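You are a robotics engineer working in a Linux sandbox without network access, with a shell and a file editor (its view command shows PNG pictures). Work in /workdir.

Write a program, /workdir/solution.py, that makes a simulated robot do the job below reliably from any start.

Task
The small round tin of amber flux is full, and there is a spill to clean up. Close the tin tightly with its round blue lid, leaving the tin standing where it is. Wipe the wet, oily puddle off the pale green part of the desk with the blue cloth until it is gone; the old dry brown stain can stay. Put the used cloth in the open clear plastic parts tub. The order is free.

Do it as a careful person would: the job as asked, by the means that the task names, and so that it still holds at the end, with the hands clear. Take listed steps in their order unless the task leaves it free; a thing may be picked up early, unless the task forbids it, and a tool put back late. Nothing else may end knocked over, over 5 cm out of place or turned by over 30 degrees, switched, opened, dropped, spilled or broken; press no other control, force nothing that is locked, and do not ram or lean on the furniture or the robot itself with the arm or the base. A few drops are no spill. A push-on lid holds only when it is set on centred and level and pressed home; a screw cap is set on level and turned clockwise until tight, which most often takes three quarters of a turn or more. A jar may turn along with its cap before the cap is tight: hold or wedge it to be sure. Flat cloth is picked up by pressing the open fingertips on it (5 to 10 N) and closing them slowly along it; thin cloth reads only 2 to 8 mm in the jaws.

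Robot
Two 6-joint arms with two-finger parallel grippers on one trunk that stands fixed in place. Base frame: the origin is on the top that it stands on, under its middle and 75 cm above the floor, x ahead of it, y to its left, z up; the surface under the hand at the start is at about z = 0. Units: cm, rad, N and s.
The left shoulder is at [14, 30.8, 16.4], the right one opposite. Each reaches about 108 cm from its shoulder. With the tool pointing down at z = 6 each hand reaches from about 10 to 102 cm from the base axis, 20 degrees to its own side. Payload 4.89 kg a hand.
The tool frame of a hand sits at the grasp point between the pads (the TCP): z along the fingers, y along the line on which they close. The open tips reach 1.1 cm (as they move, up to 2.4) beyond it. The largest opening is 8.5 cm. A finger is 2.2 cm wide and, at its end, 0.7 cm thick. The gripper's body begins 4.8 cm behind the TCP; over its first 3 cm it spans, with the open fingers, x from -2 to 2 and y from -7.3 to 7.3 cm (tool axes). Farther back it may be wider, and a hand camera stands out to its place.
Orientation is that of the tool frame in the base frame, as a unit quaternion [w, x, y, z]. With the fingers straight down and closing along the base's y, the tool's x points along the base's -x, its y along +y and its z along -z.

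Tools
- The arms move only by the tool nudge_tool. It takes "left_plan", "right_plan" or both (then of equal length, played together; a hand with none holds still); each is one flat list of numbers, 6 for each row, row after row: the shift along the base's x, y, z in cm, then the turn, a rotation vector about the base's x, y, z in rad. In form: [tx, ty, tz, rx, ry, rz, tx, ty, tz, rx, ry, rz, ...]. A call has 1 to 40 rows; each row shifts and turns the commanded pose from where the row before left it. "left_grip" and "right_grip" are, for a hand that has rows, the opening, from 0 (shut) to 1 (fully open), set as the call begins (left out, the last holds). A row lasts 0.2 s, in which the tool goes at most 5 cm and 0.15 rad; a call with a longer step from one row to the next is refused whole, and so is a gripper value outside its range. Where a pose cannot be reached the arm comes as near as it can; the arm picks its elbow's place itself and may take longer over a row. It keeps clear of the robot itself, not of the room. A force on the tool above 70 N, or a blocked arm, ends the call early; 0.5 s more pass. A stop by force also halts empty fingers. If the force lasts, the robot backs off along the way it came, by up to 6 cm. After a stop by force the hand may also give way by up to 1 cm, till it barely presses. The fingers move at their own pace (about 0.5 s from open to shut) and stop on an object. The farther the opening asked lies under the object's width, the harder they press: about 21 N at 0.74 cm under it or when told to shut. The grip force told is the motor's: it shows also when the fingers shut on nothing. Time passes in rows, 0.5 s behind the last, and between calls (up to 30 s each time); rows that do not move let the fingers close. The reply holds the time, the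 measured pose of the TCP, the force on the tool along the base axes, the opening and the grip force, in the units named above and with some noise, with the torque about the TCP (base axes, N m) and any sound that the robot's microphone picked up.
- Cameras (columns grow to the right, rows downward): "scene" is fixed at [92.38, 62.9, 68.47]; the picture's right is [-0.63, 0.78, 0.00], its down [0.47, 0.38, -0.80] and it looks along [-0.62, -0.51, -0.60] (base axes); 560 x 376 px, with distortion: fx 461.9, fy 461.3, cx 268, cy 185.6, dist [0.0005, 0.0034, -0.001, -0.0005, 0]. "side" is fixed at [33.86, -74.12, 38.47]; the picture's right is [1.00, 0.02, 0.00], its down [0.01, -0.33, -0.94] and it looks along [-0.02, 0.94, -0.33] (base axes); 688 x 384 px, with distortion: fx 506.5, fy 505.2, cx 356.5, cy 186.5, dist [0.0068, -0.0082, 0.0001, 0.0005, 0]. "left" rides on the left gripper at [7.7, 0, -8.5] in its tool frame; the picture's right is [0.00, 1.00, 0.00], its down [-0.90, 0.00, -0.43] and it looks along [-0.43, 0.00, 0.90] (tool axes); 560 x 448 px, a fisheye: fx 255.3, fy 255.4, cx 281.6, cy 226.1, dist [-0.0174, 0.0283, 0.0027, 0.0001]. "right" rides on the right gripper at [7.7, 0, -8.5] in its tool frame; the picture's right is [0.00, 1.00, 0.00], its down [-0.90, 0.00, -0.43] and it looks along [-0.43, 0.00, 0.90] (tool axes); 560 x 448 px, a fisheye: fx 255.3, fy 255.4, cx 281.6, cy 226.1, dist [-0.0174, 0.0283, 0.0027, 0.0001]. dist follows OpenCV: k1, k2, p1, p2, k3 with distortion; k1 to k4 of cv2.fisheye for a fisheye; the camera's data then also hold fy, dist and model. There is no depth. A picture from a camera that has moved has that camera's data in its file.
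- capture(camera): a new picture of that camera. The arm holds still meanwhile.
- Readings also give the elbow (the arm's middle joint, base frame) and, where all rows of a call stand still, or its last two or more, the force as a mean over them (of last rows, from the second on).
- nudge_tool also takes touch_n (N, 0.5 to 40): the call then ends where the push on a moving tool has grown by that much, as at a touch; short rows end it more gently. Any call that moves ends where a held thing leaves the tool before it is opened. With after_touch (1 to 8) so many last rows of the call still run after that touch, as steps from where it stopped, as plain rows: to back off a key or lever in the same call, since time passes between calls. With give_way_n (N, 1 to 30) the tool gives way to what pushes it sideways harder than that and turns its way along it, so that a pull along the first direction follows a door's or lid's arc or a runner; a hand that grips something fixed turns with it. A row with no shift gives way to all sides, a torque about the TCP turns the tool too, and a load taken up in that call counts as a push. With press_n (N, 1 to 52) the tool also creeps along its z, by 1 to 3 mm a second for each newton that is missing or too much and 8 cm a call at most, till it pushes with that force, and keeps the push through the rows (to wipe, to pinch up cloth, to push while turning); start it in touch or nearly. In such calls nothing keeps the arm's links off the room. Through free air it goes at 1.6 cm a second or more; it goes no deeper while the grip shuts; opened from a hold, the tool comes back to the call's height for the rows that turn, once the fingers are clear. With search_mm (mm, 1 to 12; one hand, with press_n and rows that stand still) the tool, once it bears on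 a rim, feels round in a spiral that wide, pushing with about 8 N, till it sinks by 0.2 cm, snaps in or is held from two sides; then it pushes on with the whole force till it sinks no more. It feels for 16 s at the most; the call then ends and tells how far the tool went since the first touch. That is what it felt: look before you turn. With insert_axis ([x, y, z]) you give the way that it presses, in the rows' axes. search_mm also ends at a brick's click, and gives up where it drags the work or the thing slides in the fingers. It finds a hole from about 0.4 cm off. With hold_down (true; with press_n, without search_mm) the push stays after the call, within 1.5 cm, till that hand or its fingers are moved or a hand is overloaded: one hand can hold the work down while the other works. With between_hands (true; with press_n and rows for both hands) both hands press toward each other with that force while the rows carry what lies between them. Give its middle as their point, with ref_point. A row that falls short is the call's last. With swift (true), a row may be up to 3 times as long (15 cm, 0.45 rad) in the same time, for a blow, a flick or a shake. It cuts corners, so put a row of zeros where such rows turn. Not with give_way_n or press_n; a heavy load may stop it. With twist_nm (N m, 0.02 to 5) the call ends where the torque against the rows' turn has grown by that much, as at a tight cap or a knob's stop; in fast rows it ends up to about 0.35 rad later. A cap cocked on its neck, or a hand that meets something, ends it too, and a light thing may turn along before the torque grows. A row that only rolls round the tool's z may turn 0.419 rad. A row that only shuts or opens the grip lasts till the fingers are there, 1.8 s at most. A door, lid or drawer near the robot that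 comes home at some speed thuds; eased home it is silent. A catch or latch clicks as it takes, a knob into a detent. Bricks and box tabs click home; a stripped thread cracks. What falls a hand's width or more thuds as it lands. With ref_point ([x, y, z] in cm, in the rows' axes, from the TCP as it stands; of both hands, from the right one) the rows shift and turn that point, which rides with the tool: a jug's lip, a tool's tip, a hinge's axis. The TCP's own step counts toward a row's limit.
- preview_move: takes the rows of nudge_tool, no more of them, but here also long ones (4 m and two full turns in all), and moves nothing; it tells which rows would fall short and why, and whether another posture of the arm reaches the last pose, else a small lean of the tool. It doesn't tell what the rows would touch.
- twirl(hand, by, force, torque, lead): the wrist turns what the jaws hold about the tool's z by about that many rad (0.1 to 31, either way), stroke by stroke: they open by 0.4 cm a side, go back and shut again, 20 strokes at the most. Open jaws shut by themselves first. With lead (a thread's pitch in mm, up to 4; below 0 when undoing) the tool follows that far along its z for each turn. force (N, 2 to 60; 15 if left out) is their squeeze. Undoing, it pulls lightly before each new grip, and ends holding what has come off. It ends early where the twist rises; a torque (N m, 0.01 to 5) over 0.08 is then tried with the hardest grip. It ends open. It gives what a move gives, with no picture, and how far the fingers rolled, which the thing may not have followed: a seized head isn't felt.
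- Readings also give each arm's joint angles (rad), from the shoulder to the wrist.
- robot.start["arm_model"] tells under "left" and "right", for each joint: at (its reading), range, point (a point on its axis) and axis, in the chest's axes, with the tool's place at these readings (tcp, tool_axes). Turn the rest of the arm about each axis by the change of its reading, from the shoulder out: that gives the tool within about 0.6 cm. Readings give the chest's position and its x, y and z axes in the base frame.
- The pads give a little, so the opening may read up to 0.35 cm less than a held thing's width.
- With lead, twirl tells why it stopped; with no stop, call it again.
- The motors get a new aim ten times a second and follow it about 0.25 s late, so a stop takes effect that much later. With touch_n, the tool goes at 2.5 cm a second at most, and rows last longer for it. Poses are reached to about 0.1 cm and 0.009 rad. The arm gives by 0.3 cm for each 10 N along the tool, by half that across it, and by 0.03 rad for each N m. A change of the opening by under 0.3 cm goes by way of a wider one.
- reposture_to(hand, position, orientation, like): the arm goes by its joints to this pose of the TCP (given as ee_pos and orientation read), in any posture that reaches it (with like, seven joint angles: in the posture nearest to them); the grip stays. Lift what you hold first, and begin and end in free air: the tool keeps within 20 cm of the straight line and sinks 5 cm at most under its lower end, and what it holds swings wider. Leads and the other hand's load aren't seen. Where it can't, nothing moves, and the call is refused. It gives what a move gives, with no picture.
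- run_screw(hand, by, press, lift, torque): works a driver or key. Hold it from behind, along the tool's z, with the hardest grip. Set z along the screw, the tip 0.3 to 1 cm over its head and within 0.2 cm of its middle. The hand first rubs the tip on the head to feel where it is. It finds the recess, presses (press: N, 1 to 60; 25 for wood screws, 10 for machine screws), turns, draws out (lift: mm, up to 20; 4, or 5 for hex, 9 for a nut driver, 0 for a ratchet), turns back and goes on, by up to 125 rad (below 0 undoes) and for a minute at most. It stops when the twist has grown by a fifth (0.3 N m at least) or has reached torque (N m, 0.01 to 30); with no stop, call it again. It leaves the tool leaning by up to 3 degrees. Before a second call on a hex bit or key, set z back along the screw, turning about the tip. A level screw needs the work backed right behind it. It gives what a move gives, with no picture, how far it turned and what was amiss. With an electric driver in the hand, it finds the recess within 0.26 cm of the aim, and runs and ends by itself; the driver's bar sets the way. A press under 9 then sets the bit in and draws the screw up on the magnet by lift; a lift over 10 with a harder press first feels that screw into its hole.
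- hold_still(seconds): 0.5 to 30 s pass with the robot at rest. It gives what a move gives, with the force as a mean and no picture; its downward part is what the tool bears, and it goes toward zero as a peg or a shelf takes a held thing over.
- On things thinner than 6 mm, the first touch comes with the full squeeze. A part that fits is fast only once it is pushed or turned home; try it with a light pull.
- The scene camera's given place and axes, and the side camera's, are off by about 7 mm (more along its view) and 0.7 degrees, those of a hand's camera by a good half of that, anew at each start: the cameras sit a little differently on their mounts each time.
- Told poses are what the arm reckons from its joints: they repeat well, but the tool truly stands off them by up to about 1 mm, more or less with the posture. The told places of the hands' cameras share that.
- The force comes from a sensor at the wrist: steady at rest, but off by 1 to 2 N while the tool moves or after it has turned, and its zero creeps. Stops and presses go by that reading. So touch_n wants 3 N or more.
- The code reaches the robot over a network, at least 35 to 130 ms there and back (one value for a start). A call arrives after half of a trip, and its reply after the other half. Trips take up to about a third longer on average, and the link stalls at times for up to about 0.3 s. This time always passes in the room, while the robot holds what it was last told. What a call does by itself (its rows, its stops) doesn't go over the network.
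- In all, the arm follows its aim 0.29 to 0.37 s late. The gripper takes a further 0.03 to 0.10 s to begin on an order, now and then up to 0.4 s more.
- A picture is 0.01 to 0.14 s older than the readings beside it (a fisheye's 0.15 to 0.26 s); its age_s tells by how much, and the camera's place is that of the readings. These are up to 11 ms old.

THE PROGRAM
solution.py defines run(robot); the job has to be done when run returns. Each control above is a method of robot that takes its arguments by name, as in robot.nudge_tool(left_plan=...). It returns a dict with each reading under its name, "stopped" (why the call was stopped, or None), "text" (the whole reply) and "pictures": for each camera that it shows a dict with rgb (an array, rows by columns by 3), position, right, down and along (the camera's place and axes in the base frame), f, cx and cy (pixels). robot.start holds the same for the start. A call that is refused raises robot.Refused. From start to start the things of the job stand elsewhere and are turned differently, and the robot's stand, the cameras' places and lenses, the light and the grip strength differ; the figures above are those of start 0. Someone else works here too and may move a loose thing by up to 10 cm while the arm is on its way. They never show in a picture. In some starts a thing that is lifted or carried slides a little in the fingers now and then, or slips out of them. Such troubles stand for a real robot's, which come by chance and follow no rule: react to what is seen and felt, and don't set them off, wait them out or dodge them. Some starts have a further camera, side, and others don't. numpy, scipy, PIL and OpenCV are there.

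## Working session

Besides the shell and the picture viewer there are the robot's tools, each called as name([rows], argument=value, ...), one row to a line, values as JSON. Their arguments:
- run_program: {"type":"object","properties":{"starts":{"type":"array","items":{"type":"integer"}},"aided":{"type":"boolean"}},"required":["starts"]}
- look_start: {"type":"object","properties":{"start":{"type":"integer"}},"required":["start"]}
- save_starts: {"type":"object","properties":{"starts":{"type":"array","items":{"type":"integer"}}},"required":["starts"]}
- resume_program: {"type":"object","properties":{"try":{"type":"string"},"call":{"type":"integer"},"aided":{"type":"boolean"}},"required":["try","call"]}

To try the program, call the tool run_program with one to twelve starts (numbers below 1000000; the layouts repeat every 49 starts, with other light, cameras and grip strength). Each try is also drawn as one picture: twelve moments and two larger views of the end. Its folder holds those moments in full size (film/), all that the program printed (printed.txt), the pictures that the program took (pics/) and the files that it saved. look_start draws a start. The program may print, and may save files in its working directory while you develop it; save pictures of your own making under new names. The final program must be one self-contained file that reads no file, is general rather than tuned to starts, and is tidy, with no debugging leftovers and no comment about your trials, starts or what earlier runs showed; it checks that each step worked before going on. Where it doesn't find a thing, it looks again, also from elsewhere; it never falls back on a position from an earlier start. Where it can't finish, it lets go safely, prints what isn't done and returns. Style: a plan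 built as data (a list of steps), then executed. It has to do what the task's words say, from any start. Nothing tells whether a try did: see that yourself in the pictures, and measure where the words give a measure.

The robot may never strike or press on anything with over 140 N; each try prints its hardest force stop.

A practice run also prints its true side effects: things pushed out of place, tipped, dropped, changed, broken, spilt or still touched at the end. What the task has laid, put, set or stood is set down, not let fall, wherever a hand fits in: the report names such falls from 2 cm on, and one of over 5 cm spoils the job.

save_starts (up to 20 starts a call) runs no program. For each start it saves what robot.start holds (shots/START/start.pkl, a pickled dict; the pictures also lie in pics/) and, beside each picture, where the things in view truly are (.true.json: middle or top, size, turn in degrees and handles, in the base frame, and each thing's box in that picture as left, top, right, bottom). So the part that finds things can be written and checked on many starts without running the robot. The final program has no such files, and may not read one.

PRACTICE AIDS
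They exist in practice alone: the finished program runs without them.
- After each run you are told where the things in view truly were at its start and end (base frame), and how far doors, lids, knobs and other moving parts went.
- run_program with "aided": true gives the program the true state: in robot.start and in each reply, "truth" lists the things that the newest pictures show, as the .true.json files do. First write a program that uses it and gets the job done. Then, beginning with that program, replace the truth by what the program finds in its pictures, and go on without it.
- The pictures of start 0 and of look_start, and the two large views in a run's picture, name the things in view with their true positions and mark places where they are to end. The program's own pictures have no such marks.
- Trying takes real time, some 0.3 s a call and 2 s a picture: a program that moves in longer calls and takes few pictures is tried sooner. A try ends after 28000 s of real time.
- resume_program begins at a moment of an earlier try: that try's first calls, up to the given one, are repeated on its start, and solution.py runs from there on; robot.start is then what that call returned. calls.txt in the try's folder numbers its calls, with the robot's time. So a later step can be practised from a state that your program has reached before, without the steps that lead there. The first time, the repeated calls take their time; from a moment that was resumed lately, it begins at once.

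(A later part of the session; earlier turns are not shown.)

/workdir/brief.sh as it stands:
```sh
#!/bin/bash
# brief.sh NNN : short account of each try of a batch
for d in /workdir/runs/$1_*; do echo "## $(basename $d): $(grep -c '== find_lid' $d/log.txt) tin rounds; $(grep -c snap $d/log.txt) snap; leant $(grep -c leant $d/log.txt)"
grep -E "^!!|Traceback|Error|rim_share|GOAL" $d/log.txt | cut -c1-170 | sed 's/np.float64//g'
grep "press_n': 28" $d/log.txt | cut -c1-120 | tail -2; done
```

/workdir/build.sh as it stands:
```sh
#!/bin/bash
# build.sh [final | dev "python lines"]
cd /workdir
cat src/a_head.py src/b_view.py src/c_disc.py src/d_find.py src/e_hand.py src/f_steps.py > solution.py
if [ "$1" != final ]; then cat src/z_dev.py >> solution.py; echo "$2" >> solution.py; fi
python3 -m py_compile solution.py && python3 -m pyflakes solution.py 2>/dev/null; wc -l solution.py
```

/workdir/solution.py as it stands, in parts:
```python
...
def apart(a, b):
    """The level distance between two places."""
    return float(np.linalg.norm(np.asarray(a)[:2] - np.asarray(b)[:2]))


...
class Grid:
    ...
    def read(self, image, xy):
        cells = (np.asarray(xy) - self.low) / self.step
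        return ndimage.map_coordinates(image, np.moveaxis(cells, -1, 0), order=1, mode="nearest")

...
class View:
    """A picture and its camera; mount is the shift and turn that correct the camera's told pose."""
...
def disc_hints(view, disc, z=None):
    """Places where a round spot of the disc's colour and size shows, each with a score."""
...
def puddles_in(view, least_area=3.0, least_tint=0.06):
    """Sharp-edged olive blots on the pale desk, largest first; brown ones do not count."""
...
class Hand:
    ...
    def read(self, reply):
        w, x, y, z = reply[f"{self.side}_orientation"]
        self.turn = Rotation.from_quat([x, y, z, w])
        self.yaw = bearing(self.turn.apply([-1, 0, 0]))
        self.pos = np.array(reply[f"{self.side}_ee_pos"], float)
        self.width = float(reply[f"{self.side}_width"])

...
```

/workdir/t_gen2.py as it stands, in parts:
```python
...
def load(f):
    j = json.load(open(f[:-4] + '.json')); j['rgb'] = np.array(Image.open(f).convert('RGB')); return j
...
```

```bash
cd /workdir; ./brief.sh 027 | grep -v GOAL | cut -c1-130; for d in runs/027_*; do echo "$(basename $d): $(grep 'TRUE flux tin lid' $d/log.txt | tail -1 | sed 's/  */ /g') | $(grep 'TRUE flux tin \[' $d/log.txt | tail -1 | sed 's/  */ /g')"; done; awk '/== carry_lid/{c++} c>=1' runs/027_start76/log.txt | sed 's/np.float64//g' | cut -c1-150 | grep -v "preview\|capture\|calibrate" | sed -n 1,75p
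```

```text
## 027_start55: 1 tin rounds; 1 snap; leant 0
    rim_share ((1.0), [(0.43), (0.17), (0.45), (0.61), (0.14), (0.39)])
60 87.1 l 12 {'press_n': 28} [35.2, 22.07, 4.29] F [-3.1, 0.2, 27.9] w 2.65 3.5  
## 027_start59: 1 tin rounds; 1 snap; leant 0
    rim_share ((1.0), [(0.3), (0.14), (0.26), (0.33), (0.5), (0.43)])
60 84.8 l 12 {'press_n': 28} [30.58, 15.76, 4.08] F [-2.1, 2.2, 28.8] w 2.85 5.2  ['heard: snap']
## 027_start63: 1 tin rounds; 1 snap; leant 0
    rim_share ((1.0), [(0.42), (0.23), (0.32), (0.52), (0.43), (0.4)])
61 97.2 l 12 {'press_n': 28} [37.91, 16.68, 4.18] F [-2.6, 1.2, 28.0] w 2.64 3.8  ['heard: snap']
## 027_start66: 1 tin rounds; 1 snap; leant 0
    rim_share ((1.0), [(0.41), (0.22), (0.32), (0.56), (0.3), (0.28)])
61 93.0 l 12 {'press_n': 28} [57.2, 15.0, 4.09] F [-3.4, -0.2, 27.0] w 2.8 4.7  ['heard: snap']
## 027_start70: 1 tin rounds; 1 snap; leant 0
    rim_share ((0.972972972972973), [(0.33), (0.29), (0.31), (0.42), (0.1), (0.52)])
61 91.4 l 12 {'press_n': 28} [36.07, 22.89, 4.14] F [-4.0, 1.1, 27.5] w 2.77 4.5  ['heard: snap']
## 027_start72: 1 tin rounds; 1 snap; leant 0
    rim_share ((1.0), [(0.43), (0.26), (0.22), (0.45), (0.29), (0.5)])
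61 89.4 l 12 {'press_n': 28} [53.78, 17.93, 4.22] F [-3.4, -1.0, 21.2] w 2.71 2.7  ['heard: snap']
## 027_start74: 1 tin rounds; 1 snap; leant 0
    rim_share ((0.972972972972973), [(0.42), (0.15), (0.38), (0.26), (0.18), (0.5)])
62 104.2 r 12 {'press_n': 28} [19.96, 21.58, 4.2] F [-2.5, -3.7, 27.6] w 2.63 4.2  ['heard: snap']
## 027_start76: 2 tin rounds; 1 snap; leant 0
!! Setback the lid slipped out of the fingers
    rim_share ((1.0), [(0.48), (0.22), (0.46), (0.6), (0.2), (0.45)])
67 94.0 l 12 {'press_n': 28} [51.71, 16.68, 4.6] F [-2.5, 1.1, 29.4] w 2.81 6.4  
150 221.3 l 12 {'press_n': 28} [52.34, 16.69, 4.18] F [-4.6, 2.2, 28.4] w 2.65 3.6  ['heard: snap']
027_start55:  TRUE flux tin lid [35.2, 22.1, 1.7] 0 |  TRUE flux tin [35.2, 22.1, 0.9] 0
027_start59:  TRUE flux tin lid [30.4, 15.7, 1.6] 0 |  TRUE flux tin [30.4, 15.7, 0.9] 0
027_start63:  TRUE flux tin lid [37.8, 16.7, 1.6] 0 |  TRUE flux tin [37.8, 16.7, 0.9] 0
027_start66:  TRUE flux tin lid [57.1, 14.9, 1.6] 0 |  TRUE flux tin [57.1, 14.9, 0.9] 0
027_start70:  TRUE flux tin lid [35.7, 22.9, 1.6] 0 |  TRUE flux tin [35.7, 22.9, 0.9] 0
027_start72:  TRUE flux tin lid [53.5, 18.1, 1.6] 0 |  TRUE flux tin [53.5, 18.1, 0.9] 0
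027_start74:  TRUE flux tin lid [19.7, 21.3, 1.6] 0 |  TRUE flux tin [19.7, 21.3, 0.9] 0
027_start76:  TRUE flux tin lid [52.2, 16.8, 1.6] 0 |  TRUE flux tin [52.2, 16.8, 0.9] 0
== carry_lid
48 61.6 l 11  [51.56, 16.75, 7.49] F [0.2, 0.3, 0.4] w 4.12 0.0 stopped in row 11 (left hand): the held thing left the tool; the comma 
      TRUE flux tin lid [51.7, 16.8, 2.0] 10
!! Setback the lid slipped out of the fingers
== put_back
49 63.8 l 7  [51.55, 16.75, 7.48] F [0.3, 0.8, 0.2] w 4.12 0.1  
50 65.5 l 4 {'left_grip': 0.78} [51.53, 16.76, 7.46] F [1.0, 1.0, 0.5] w 6.64 0.0  
== find_lid
52 69.1 l 12  [45.15, 15.0, 25.98] F [1.0, 0.7, -0.2] w 6.64 0.0  
    label_near [52.45 16.92  0.7 ]
== settle_lid
54 70.8 l 4 {'left_grip': 0.78} [45.15, 15.0, 25.98] F [1.1, 0.7, 0.1] w 6.64 0.0  
56 74.2 l 13  [52.37, 16.88, 11.05] F [2.0, 1.7, 1.0] w 6.64 0.1  
    label_near [52.22 17.28  0.7 ]
59 78.9 l 18  [52.46, 16.89, 11.03] F [-0.4, 0.4, 0.0] w 6.64 0.1  
    label_near [52.14 16.21  0.7 ]
62 82.3 l 12  [52.55, 16.92, 11.02] F [0.0, 0.4, 0.3] w 6.64 0.0  
    label_near [52.35 16.73  0.7 ]
    meeting (array([51.72, 16.77,  2.44]), 0.03137999477016251)
64 84.8 l 8  [51.53, 16.74, 7.56] F [0.6, 0.9, 0.4] w 6.64 0.1  
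65 86.6 l 4 {'left_grip': 0.3} [51.53, 16.74, 7.56] F [0.3, 1.2, 0.4] w 2.56 0.1  
66 90.8 l 22 {'touch_n': 4} [51.5, 16.72, 4.77] F [0.2, -0.2, 1.1] w 2.56 0.1 stopped in row 18 (left hand): the force on the tool changed by as muc 
      TRUE flux tin lid [51.6, 16.8, 2.0] 0
67 94.0 l 12 {'press_n': 28} [51.71, 16.68, 4.6] F [-2.5, 1.1, 29.4] w 2.81 6.4  
      TRUE flux tin [51.6, 16.7, 0.8] 0
      TRUE flux tin lid [51.8, 16.8, 1.9] 2
68 95.9 l 10  [51.41, 16.71, 5.2] F [-0.1, -0.1, 0.2] w 2.48 0.0 stopped in row 7 (left hand): the held thing left the tool; the comman 
      TRUE flux tin [51.5, 16.7, 0.9] 0
      TRUE flux tin lid [51.7, 16.8, 2.0] 1
69 98.4 l 9  [51.72, 16.65, 7.48] F [0.6, 0.4, 0.1] w 2.48 0.1  
70 100.2 l 4 {'left_grip': 0.78} [51.72, 16.65, 7.47] F [0.4, 0.4, 0.3] w 6.68 0.0  
72 103.5 l 12  [51.73, 16.77, 11.77] F [1.6, -0.2, -0.6] w 6.68 0.0  
    label_near [51.75 16.79  2.44]
75 108.1 l 18  [51.72, 16.78, 11.72] F [-0.1, -1.2, -0.4] w 6.68 0.1  
    label_near [51.76 16.76  2.44]
78 111.5 l 12  [51.71, 16.78, 11.78] F [0.7, 0.0, 0.0] w 6.68 0.1  
    label_near [51.74 16.79  2.44]
    meeting (array([51.74, 16.78,  2.48]), 0.01245731280058493)
    approaches [(15, -3.0, 0), (30, -3.0, 0), (0, -3.0, 0), (-15, -3.0, 0), (-30, -3.0, 0)]
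83 114.7 l 8 {'left_grip': 0.78} [51.73, 16.79, 5.82] F [0.0, 0.1, 1.2] w 6.68 0.1  
84 118.0 l 12 {'touch_n': 4} [51.73, 16.82, 3.0] F [0.4, 0.1, -0.7] w 6.68 0.0  
85 120.1 l 7  [51.72, 16.8, 3.7] F [0.4, -0.2, -2.2] w 6.68 0.1  
86 121.9 l 4 {'left_grip': 0.48} [51.71, 16.8, 3.72] F [0.7, 0.0, -1.3] w 5.08 21.3  
87 123.6 l 5 {'touch_n': 4} [51.72, 16.81, 4.39] F [0.0, 0.0, 0.3] w 5.08 20.6  
      TRUE flux tin lid [51.7, 16.8, 2.7] 2
88 126.2 l 9 {'touch_n': 4} [51.72, 16.82, 6.18] F [0.1, 0.8, 0.1] w 5.08 21.1  
      TRUE flux tin lid [51.7, 16.8, 4.5] 1
90 128.9 l 9  [45.12, 15.02, 7.5] F [-0.9, -0.1, 0.6] w 5.08 21.4  
      TRUE flux tin lid [45.1, 15.0, 5.8] 1
91 132.7 l 16 {'touch_n': 4} [45.13, 14.94, 2.1] F [-0.5, 0.3, 1.1] w 5.08 21.4 stopped in row 16 (left hand): the force on the tool changed by as muc
      TRUE flux tin lid [45.1, 15.0, 0.4] 1
92 134.5 l 4 {'left_grip': 0.78} [45.13, 14.94, 2.1] F [-0.6, -0.3, -0.1] w 6.61 0.1  
      TRUE flux tin lid [45.1, 15.0, 0.3] 0
93 137.1 l 9  [45.09, 14.94, 7.46] F [0.2, 0.3, -1.1] w 6.61 0.1  
94 138.6 l 4 {'left_grip': 0.78} [45.09, 14.94, 7.46] F [0.2, -0.2, -0.8] w 6.61 0.1  
== find_tin
96 142.3 l 12  [51.54, 16.77, 26.03] F [-0.7, 0.3, -0.3] w 6.61 0.1  
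== study_tin
98 144.1 l 4 {'left_grip': 0.78} [51.54, 16.77, 26.03] F [-0.7, 0.2, -0.2] w 6.61 0.0  
100 147.5 l 13  [51.57, 16.64, 11.01] F [1.5, -0.5, 0.6] w 6.61 0.1  
103 152.3 l 18  [51.58, 16.71, 11.03] F [-1.6, -0.7, 0.0] w 6.61 0.1  
106 155.9 l 12  [51.52, 16.78, 10.99] F [0.2, -0.3, -0.1] w 6.61 0.0  
    approaches [(0, -0.8, 1), (-15, -0.8, 1), (15, -0.8, 1), (0, 0.8, -1), (-15, 0.8, -1)]
111 159.5 l 8  [48.06, 16.69, 7.56] F [0.5, 0.2, -0.2] w 6.61 0.0  
113 162.1 l 8  [51.52, 16.71, 7.41] F [-0.1, -0.3, 0.2] w 6.61 0.1  
== study_lid
115 164.0 l 4 {'left_grip': 0.78} [51.52, 16.71, 7.41] F [-0.3, 0.2, 0.3] w 6.61 0.1  
117 167.4 l 12  [45.06, 14.98, 11.0] F [1.3, 0.5, -0.3] w 6.61 0.2  
120 172.2 l 18  [45.05, 14.98, 11.0] F [-0.7, -1.0, -0.9] w 6.61 0.0  
123 175.8 l 12  [45.07, 14.97, 11.0] F [0.7, -0.1, -0.4] w 6.61 0.0  
    approaches [(0, 0.0, 0), (-15, 0.0, 0), (15, 0.0, 0), (30, 0.0, 0), (45, 0.0, 0)]
128 179.1 l 8  [41.66, 14.96, 7.52] F [1.6, -0.5, -0.3] w 6.61 0.1  
130 181.7 l 8  [45.14, 14.99, 7.47] F [-0.3, 0.4, -0.9] w 6.61 0.1  
== grip_lid
132 184.2 l 7 {'left_grip': 0.78} [45.1, 14.99, 3.97] F [0.5, -0.2, -0.7] w 6.61 0.0  
```

```bash
cd /workdir; awk '/== lower_lid/{c++} /== find_puddle/{c=0} c>=1' runs/027_start55/log.txt | sed 's/np.float64//g' | cut -c1-230; echo; for f in runs/02[2-7]_*/log.txt; do grep -H "snap" $f | sed -E 's/runs\/([0-9]+_start[0-9]+)\/log.txt:/\1 /' | cut -c1-125; done | awk '{print $1, $6, $7, $8, $9, $10, $11, $12, $13, $14, $15}' | column -c 200
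```

```text
== lower_lid
    GOAL [34.45 22.05  3.13] tin [34.48 22.04  1.67] Way(yaw=(0.0), run_up=-0.8, draw=1)
50 63.8 l 11 {'touch_n': 4} [33.69, 22.05, 4.35] F [-0.5, -0.1, 0.7] w 5.12 24.6  
      TRUE flux tin lid [33.7, 22.1, 2.6] 0
51 65.1 l 3 {'touch_n': 4} [33.66, 22.05, 4.33] F [-0.2, 0.1, -0.6] w 5.12 25.3  
52 67.5 l 13 {'touch_n': 4} [33.71, 22.09, 3.84] F [-0.1, -0.3, 0.5] w 5.12 25.1 stopped in row 9 (left hand): the force on the tool changed by as much 
      TRUE flux tin lid [33.8, 22.1, 2.1] 1
== hook_lid
53 71.0 l 14 {'ref_point': [-2.55, -0.0, -2.1253522881381466], 'touch_n': 6} [34.58, 22.09, 3.94] F [0.3, 0.2, 0.0] w 5.12 25.1  
      TRUE flux tin [35.0, 22.1, 0.9] 0
      TRUE flux tin lid [34.9, 22.1, 2.2] 10
54 73.5 l 9 {'ref_point': [-2.153669062917253, 0.0, -2.5261298296261763], 'touch_n': 8} [35.11, 22.1, 3.79] F [-0.6, 0.3, -0.4] w 5.12 25.5 stopped in row 9 (left hand): the force on the tool changed by as much 
      TRUE flux tin [35.2, 22.1, 0.9] 0
      TRUE flux tin lid [35.2, 22.1, 2.0] 4
55 75.4 l 6 {'press_n': 5} [35.16, 22.09, 3.6] F [-0.8, 0.3, 2.5] w 5.12 25.2  
      TRUE flux tin lid [35.2, 22.1, 1.8] 4
56 77.2 l 4 {'left_grip': 0.78} [35.13, 22.09, 3.45] F [-0.1, 0.0, 0.8] w 6.59 0.1  
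57 79.7 l 9  [35.12, 22.11, 5.47] F [-0.1, 0.1, -0.4] w 6.59 0.0  
== press_lid
58 81.6 l 4 {'left_grip': 0.3} [35.12, 22.11, 5.47] F [0.0, 0.1, -0.4] w 2.6 0.1  
59 83.9 l 12 {'touch_n': 4} [35.12, 22.09, 4.47] F [-0.3, -0.4, 0.3] w 2.6 0.0 stopped in row 9 (left hand): the force on the tool changed by as much ['heard: snap']
      TRUE flux tin lid [35.2, 22.1, 1.7] 0
60 87.1 l 12 {'press_n': 28} [35.2, 22.07, 4.29] F [-3.1, 0.2, 27.9] w 2.65 3.5  
      TRUE flux tin [35.3, 22.1, 0.8] 0
      TRUE flux tin lid [35.3, 22.1, 1.6] 0
61 88.8 l 11  [34.99, 22.15, 4.68] F [0.0, 0.0, 0.2] w 2.52 0.1 stopped in row 6 (left hand): the held thing left the tool; the comman 
      TRUE flux tin [35.2, 22.1, 0.9] 0
      TRUE flux tin lid [35.2, 22.1, 1.7] 0
62 91.5 l 10  [35.19, 22.07, 7.52] F [0.0, 0.0, -0.1] w 2.52 0.1  
== check_tin
63 93.6 l 7 {'left_grip': 0.78} [35.17, 22.09, 10.96] F [0.4, 0.0, -0.2] w 6.64 0.2  
64 capture left pic 16
    label_near [35.3  22.12  1.91]
bash: column: command not found
```

```bash
cd /workdir; ./build.sh final; cat > t_gen3.py <<'EOF'
import pickle, json, glob, numpy as np
from multiprocessing import Pool
import solution as S
def rank(hs, where):
    sup = [own + sum(s for o, s in hs if S.apart(o, xy) < 4) for xy, own in hs]
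    tried = []
    for i in np.argsort(sup)[::-1]:
        if all(S.apart(hs[i][0], o) > 4 for o in tried): tried.append(hs[i][0])
    return next((k for k, xy in enumerate(tried) if S.apart(xy, where) < 4), None), len(tried)
def one(d):
    st = pickle.load(open(d + '/start.pkl', 'rb')); true = {}
    for f in glob.glob(d + '/pics/*.true.json'):
        for x in json.load(open(f))['things']: true[x['name']] = np.array(x.get('centre', x.get('top', [0, 0, 0])))
    c = true['microfibre cloth']
    views = [S.View(p) for k, p in st['pictures'].items() if k != 'side']
    r = {'tin': rank([h for v in views for h in S.disc_hints(v, S.FLUX)], true['flux tin']),
         'lid': rank([h for v in views for h in S.disc_hints(v, S.LABEL)], c - (0.7, 30.2, 0)),
         'puddle': rank([(p.centre, 1) for v in views for p in S.puddles_in(v)], c - (1.8, 19.7, 0))}
    bad = {k: v for k, v in r.items() if v[0] != 0}
    return d, bad, true['flux tin']
if __name__ == '__main__':
    with Pool(4) as p:
        for d, bad, t in p.map(one, glob.glob('shots/*')):
            if bad: print(d, bad, t)
    print('checked')
EOF
python3 t_gen3.py
```

```text
1097 solution.py
shots/26 {'tin': (None, 1)} [19.9  4.6  0.9]
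shots/22 {'tin': (None, 1)} [18.6 27.   0.9]
checked
```

```bash
cd /workdir; cat >> src/z_dev.py <<'EOF'
_run2 = run
def run(robot):
    if globals().get('_NOSIDE'): robot.start['pictures'].pop('side', None)
    _run2(robot)
EOF
./build.sh dev "_ONLY=[0]; _NOSIDE=1"
```

```text
1199 solution.py
```

run_program(starts=[75,71], aided=true)

```text
start 75: the program ran to its end; ended at 130 s after 84 calls; force stops 0; side effects: none; picture: runs/028_start75/film.png
truly, at the start (base frame, cm): flux tin middle [19.9, 4.6, 0.9], turned 104.0 degrees; microfibre cloth middle [50.7, 45.2, 0.3], its own corners [[61.8, 35.2, 0.3], [61.0, 55.6, 0.3], [40.4, 54.8, 0.3], [41.2, 34.4, 0.4]], 100% lying open; clear parts tub top [46.8, -13.9, 1.6], turned 125.0 degrees; cell charger plug middle [27.5, 52.7, 5.6], turned 0.0 degrees; clear parts tub middle [46.9, -13.8, 4.1], turned 125.0 degrees; spare slide switch middle [52.8, -10.2, 2.0], turned 33.0 degrees; cell charger spring contact middle [33.7, 31.2, 3.0], slid to -0.06 (shut -0.1, open 0.2); precision screwdriver middle [55.8, -9.4, 0.9], turned 61.0 degrees; patterned trimmer body middle [46.6, -14.1, 2.7], turned -169.0 degrees; pink pull tab middle [45.3, -9.8, 1.8], turned -144.0 degrees; charger button middle [30.8, 32.0, 2.5], slid to -0.0 (shut 0.0, open 0.1); black plastic cap middle [61.7, -3.7, 0.9], turned 45.0 degrees; cell charger cord middle [28.4, 43.5, 0.7]; trimmer cover middle [59.4, -17.6, 1.0], turned 57.0 degrees; pink plastic hook middle [46.4, -3.8, 0.7], turned -120.0 degrees; black trimmer stand middle [45.5, -19.4, 3.1], turned 125.0 degrees
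truly, at the end (base frame, cm): flux tin middle [19.3, 4.8, 0.9], turned 104.0 degrees; microfibre cloth middle [50.7, 45.2, 0.3], its own corners [[61.8, 35.2, 0.3], [61.0, 55.6, 0.3], [40.4, 54.8, 0.3], [41.2, 34.4, 0.4]], 100% lying open; clear parts tub top [46.8, -13.9, 1.6], turned 125.0 degrees; flux tin lid middle [19.3, 4.8, 1.6], turned 75.0 degrees; brass wool pot middle [28.4, 3.2, 1.6], turned 90.0 degrees; battery cell middle [25.5, 12.0, 0.9], turned 180.0 degrees; flux brush middle [21.8, -5.3, 0.4], turned -92.0 degrees; battery cell middle [25.5, 16.2, 0.9], turned 180.0 degrees; spare cell tray middle [25.5, 16.0, 0.5], turned 90.0 degrees; soldering iron button middle [35.4, -1.8, 4.4], slid to -0.0 (shut 0.0, open 0.1); cordless soldering iron middle [35.4, 0.0, 3.4], turned 90.0 degrees; battery cell middle [25.5, 20.4, 0.9], turned 180.0 degrees; soldering iron stand middle [35.4, -2.8, 2.0], turned 90.0 degrees; computer mouse middle [28.5, -15.0, 2.2], turned 174.0 degrees; vise wing screw middle [51.5, -36.5, 4.2], turned to -0.0 degrees (shut 5160.0, open -2160.0); vise jaw middle [49.8, -36.7, 4.8], slid to -0.0 (shut -0.9, open 2.2)
truly, parts that move: cell charger spring contact slides from -1 (shut) to 2 (open) mm: -0.6 at the start, -0.6 to -0.6 on the way, -0.6 at the end; charger button slides from 0 (shut) to 1 (open) mm: -0 at the start, -0 to -0 on the way, -0 at the end; vise wing screw turns from 5160 (shut) to -2160 (open) degrees: -0 at the start, -0 to -0 on the way, -0 at the end; vise jaw slides from -9 (shut) to 22 (open) mm: -0 at the start, -0 to -0 on the way, -0 at the end; curved tweezers leg turns from 0 (shut) to 3 (open) degrees: -0 at the start, -0 to -0 on the way, -0 at the end; soldering iron button slides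 from 0 (shut) to 1 (open) mm: -0 at the start, -0 to -0 on the way, -0 at the end; contact cleaner nozzle slides from 0 (shut) to 3 (open) mm: -0 at the start, -0 to -0 on the way, -0 at the end; combination pliers handle turns from 0 (shut) to 28 (open) degrees: 0 at the start, 0 to 0 on the way, 0 at the end
done: close the tin

start 71: the program ran to its end; ended at 129 s after 70 calls; force stops 0; side effects: none; picture: runs/028_start71/film.png
truly, at the start (base frame, cm): flux tin middle [18.6, 27.0, 0.9], turned 165.0 degrees; microfibre cloth middle [50.7, 45.2, 0.3], its own corners [[61.8, 35.2, 0.3], [61.0, 55.6, 0.3], [40.4, 54.8, 0.3], [41.2, 34.4, 0.4]], 100% lying open; clear parts tub top [46.8, -13.9, 1.6], turned 125.0 degrees; cordless soldering iron middle [35.4, 0.0, 3.4], turned 90.0 degrees; cell charger plug middle [27.5, 52.7, 5.6], turned 0.0 degrees; soldering iron stand middle [35.4, -2.8, 2.0], turned 90.0 degrees; brass wool pot middle [28.4, 3.2, 1.6], turned 90.0 degrees; pink plastic hook middle [46.4, -3.8, 0.7], turned -120.0 degrees; pink pull tab middle [45.3, -9.8, 1.8], turned -144.0 degrees; black pen middle [50.7, 4.0, 0.8], turned 55.0 degrees; clear parts tub middle [46.9, -13.8, 4.1], turned 125.0 degrees; patterned trimmer body middle [46.6, -14.1, 2.7], turned -169.0 degrees; battery cell middle [25.5, 12.0, 0.9], turned 180.0 degrees; flux tin lid middle [50.0, 15.0, 0.3], turned 90.0 degrees; spare slide switch middle [52.8, -10.2, 2.0], turned 33.0 degrees; battery cell middle [25.5, 16.2, 0.9], turned 180.0 degrees
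truly, at the end (base frame, cm): flux tin middle [18.2, 26.6, 0.9], turned 165.0 degrees; microfibre cloth middle [50.7, 45.2, 0.3], its own corners [[61.8, 35.2, 0.3], [61.0, 55.6, 0.3], [40.4, 54.8, 0.3], [41.2, 34.4, 0.4]], 100% lying open; clear parts tub top [46.8, -13.9, 1.6], turned 125.0 degrees; flux tin lid middle [18.2, 26.6, 1.6], turned 137.0 degrees; battery cell middle [25.5, 20.4, 0.9], turned 180.0 degrees; charger button middle [30.8, 32.0, 2.5], slid to -0.0 (shut 0.0, open 0.1); battery cell middle [25.5, 16.2, 0.9], turned 180.0 degrees; cell charger middle [32.0, 29.0, 1.9], turned -90.0 degrees; spare cell tray middle [25.5, 16.0, 0.5], turned 90.0 degrees; battery cell middle [25.5, 12.0, 0.9], turned 180.0 degrees; cell charger cord middle [28.4, 43.5, 0.7]; cell charger plug middle [27.5, 52.7, 5.6], turned 0.0 degrees; brass wool pot middle [28.4, 3.2, 1.6], turned 90.0 degrees; soldering iron button middle [35.4, -1.8, 4.4], slid to -0.0 (shut 0.0, open 0.1); flux brush middle [21.8, -5.3, 0.4], turned -92.0 degrees; cordless soldering iron middle [35.4, 0.0, 3.4], turned 90.0 degrees
truly, parts that move: vise wing screw turns from 5160 (shut) to -2160 (open) degrees: -0 at the start, -0 to -0 on the way, -0 at the end; vise jaw slides from -9 (shut) to 22 (open) mm: -0 at the start, -0 to -0 on the way, -0 at the end; curved tweezers leg turns from 0 (shut) to 3 (open) degrees: -0 at the start, -0 to -0 on the way, -0 at the end; soldering iron button slides from 0 (shut) to 1 (open) mm: -0 at the start, -0 to -0 on the way, -0 at the end; cell charger spring contact slides from -1 (shut) to 2 (open) mm: -0.6 at the start, -0.6 to -0.6 on the way, -0.6 at the end; charger button slides from 0 (shut) to 1 (open) mm: -0 at the start, -0 to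 -0 on the way, -0 at the end; trimmer power button slides from 0 (shut) to 1 (open) mm: -0 at the start, -0 to -0 on the way, -0 at the end
done: close the tin
```

```bash
cd /workdir; ./build.sh final; rm -rf src_v4; cp -r src src_v4; grep -n -i "truth\|open(\|_ONLY\|_FAKE\|_DROPS\|log(\"\|trial\|debug\|TODO" solution.py; echo "longest line: $(awk '{ if (length>m) m=length } END {print m}' solution.py)"; python3 - <<'EOF'
import ast, re
src = open('/workdir/solution.py').read()
tree = ast.parse(src)
names = set()
for n in ast.walk(tree):
    if isinstance(n, (ast.FunctionDef, ast.ClassDef)): names.add(n.name)
for n in tree.body:
    if isinstance(n, ast.Assign):
        for t in n.targets: names |= {x.id for x in ast.walk(t) if isinstance(x, ast.Name)}
    if isinstance(n, (ast.Import, ast.ImportFrom)): names |= {a.asname or a.name for a in n.names}
print('used only once:', [k for k in sorted(names) if len(re.findall(r'\b%s\b' % k, src)) < 2])
EOF
md5sum solution.py
```

```text
1097 solution.py
longest line: 115
used only once: ['CAMERA_UP']
e8f79e792799c4b67464d5388650db2f  solution.py
```

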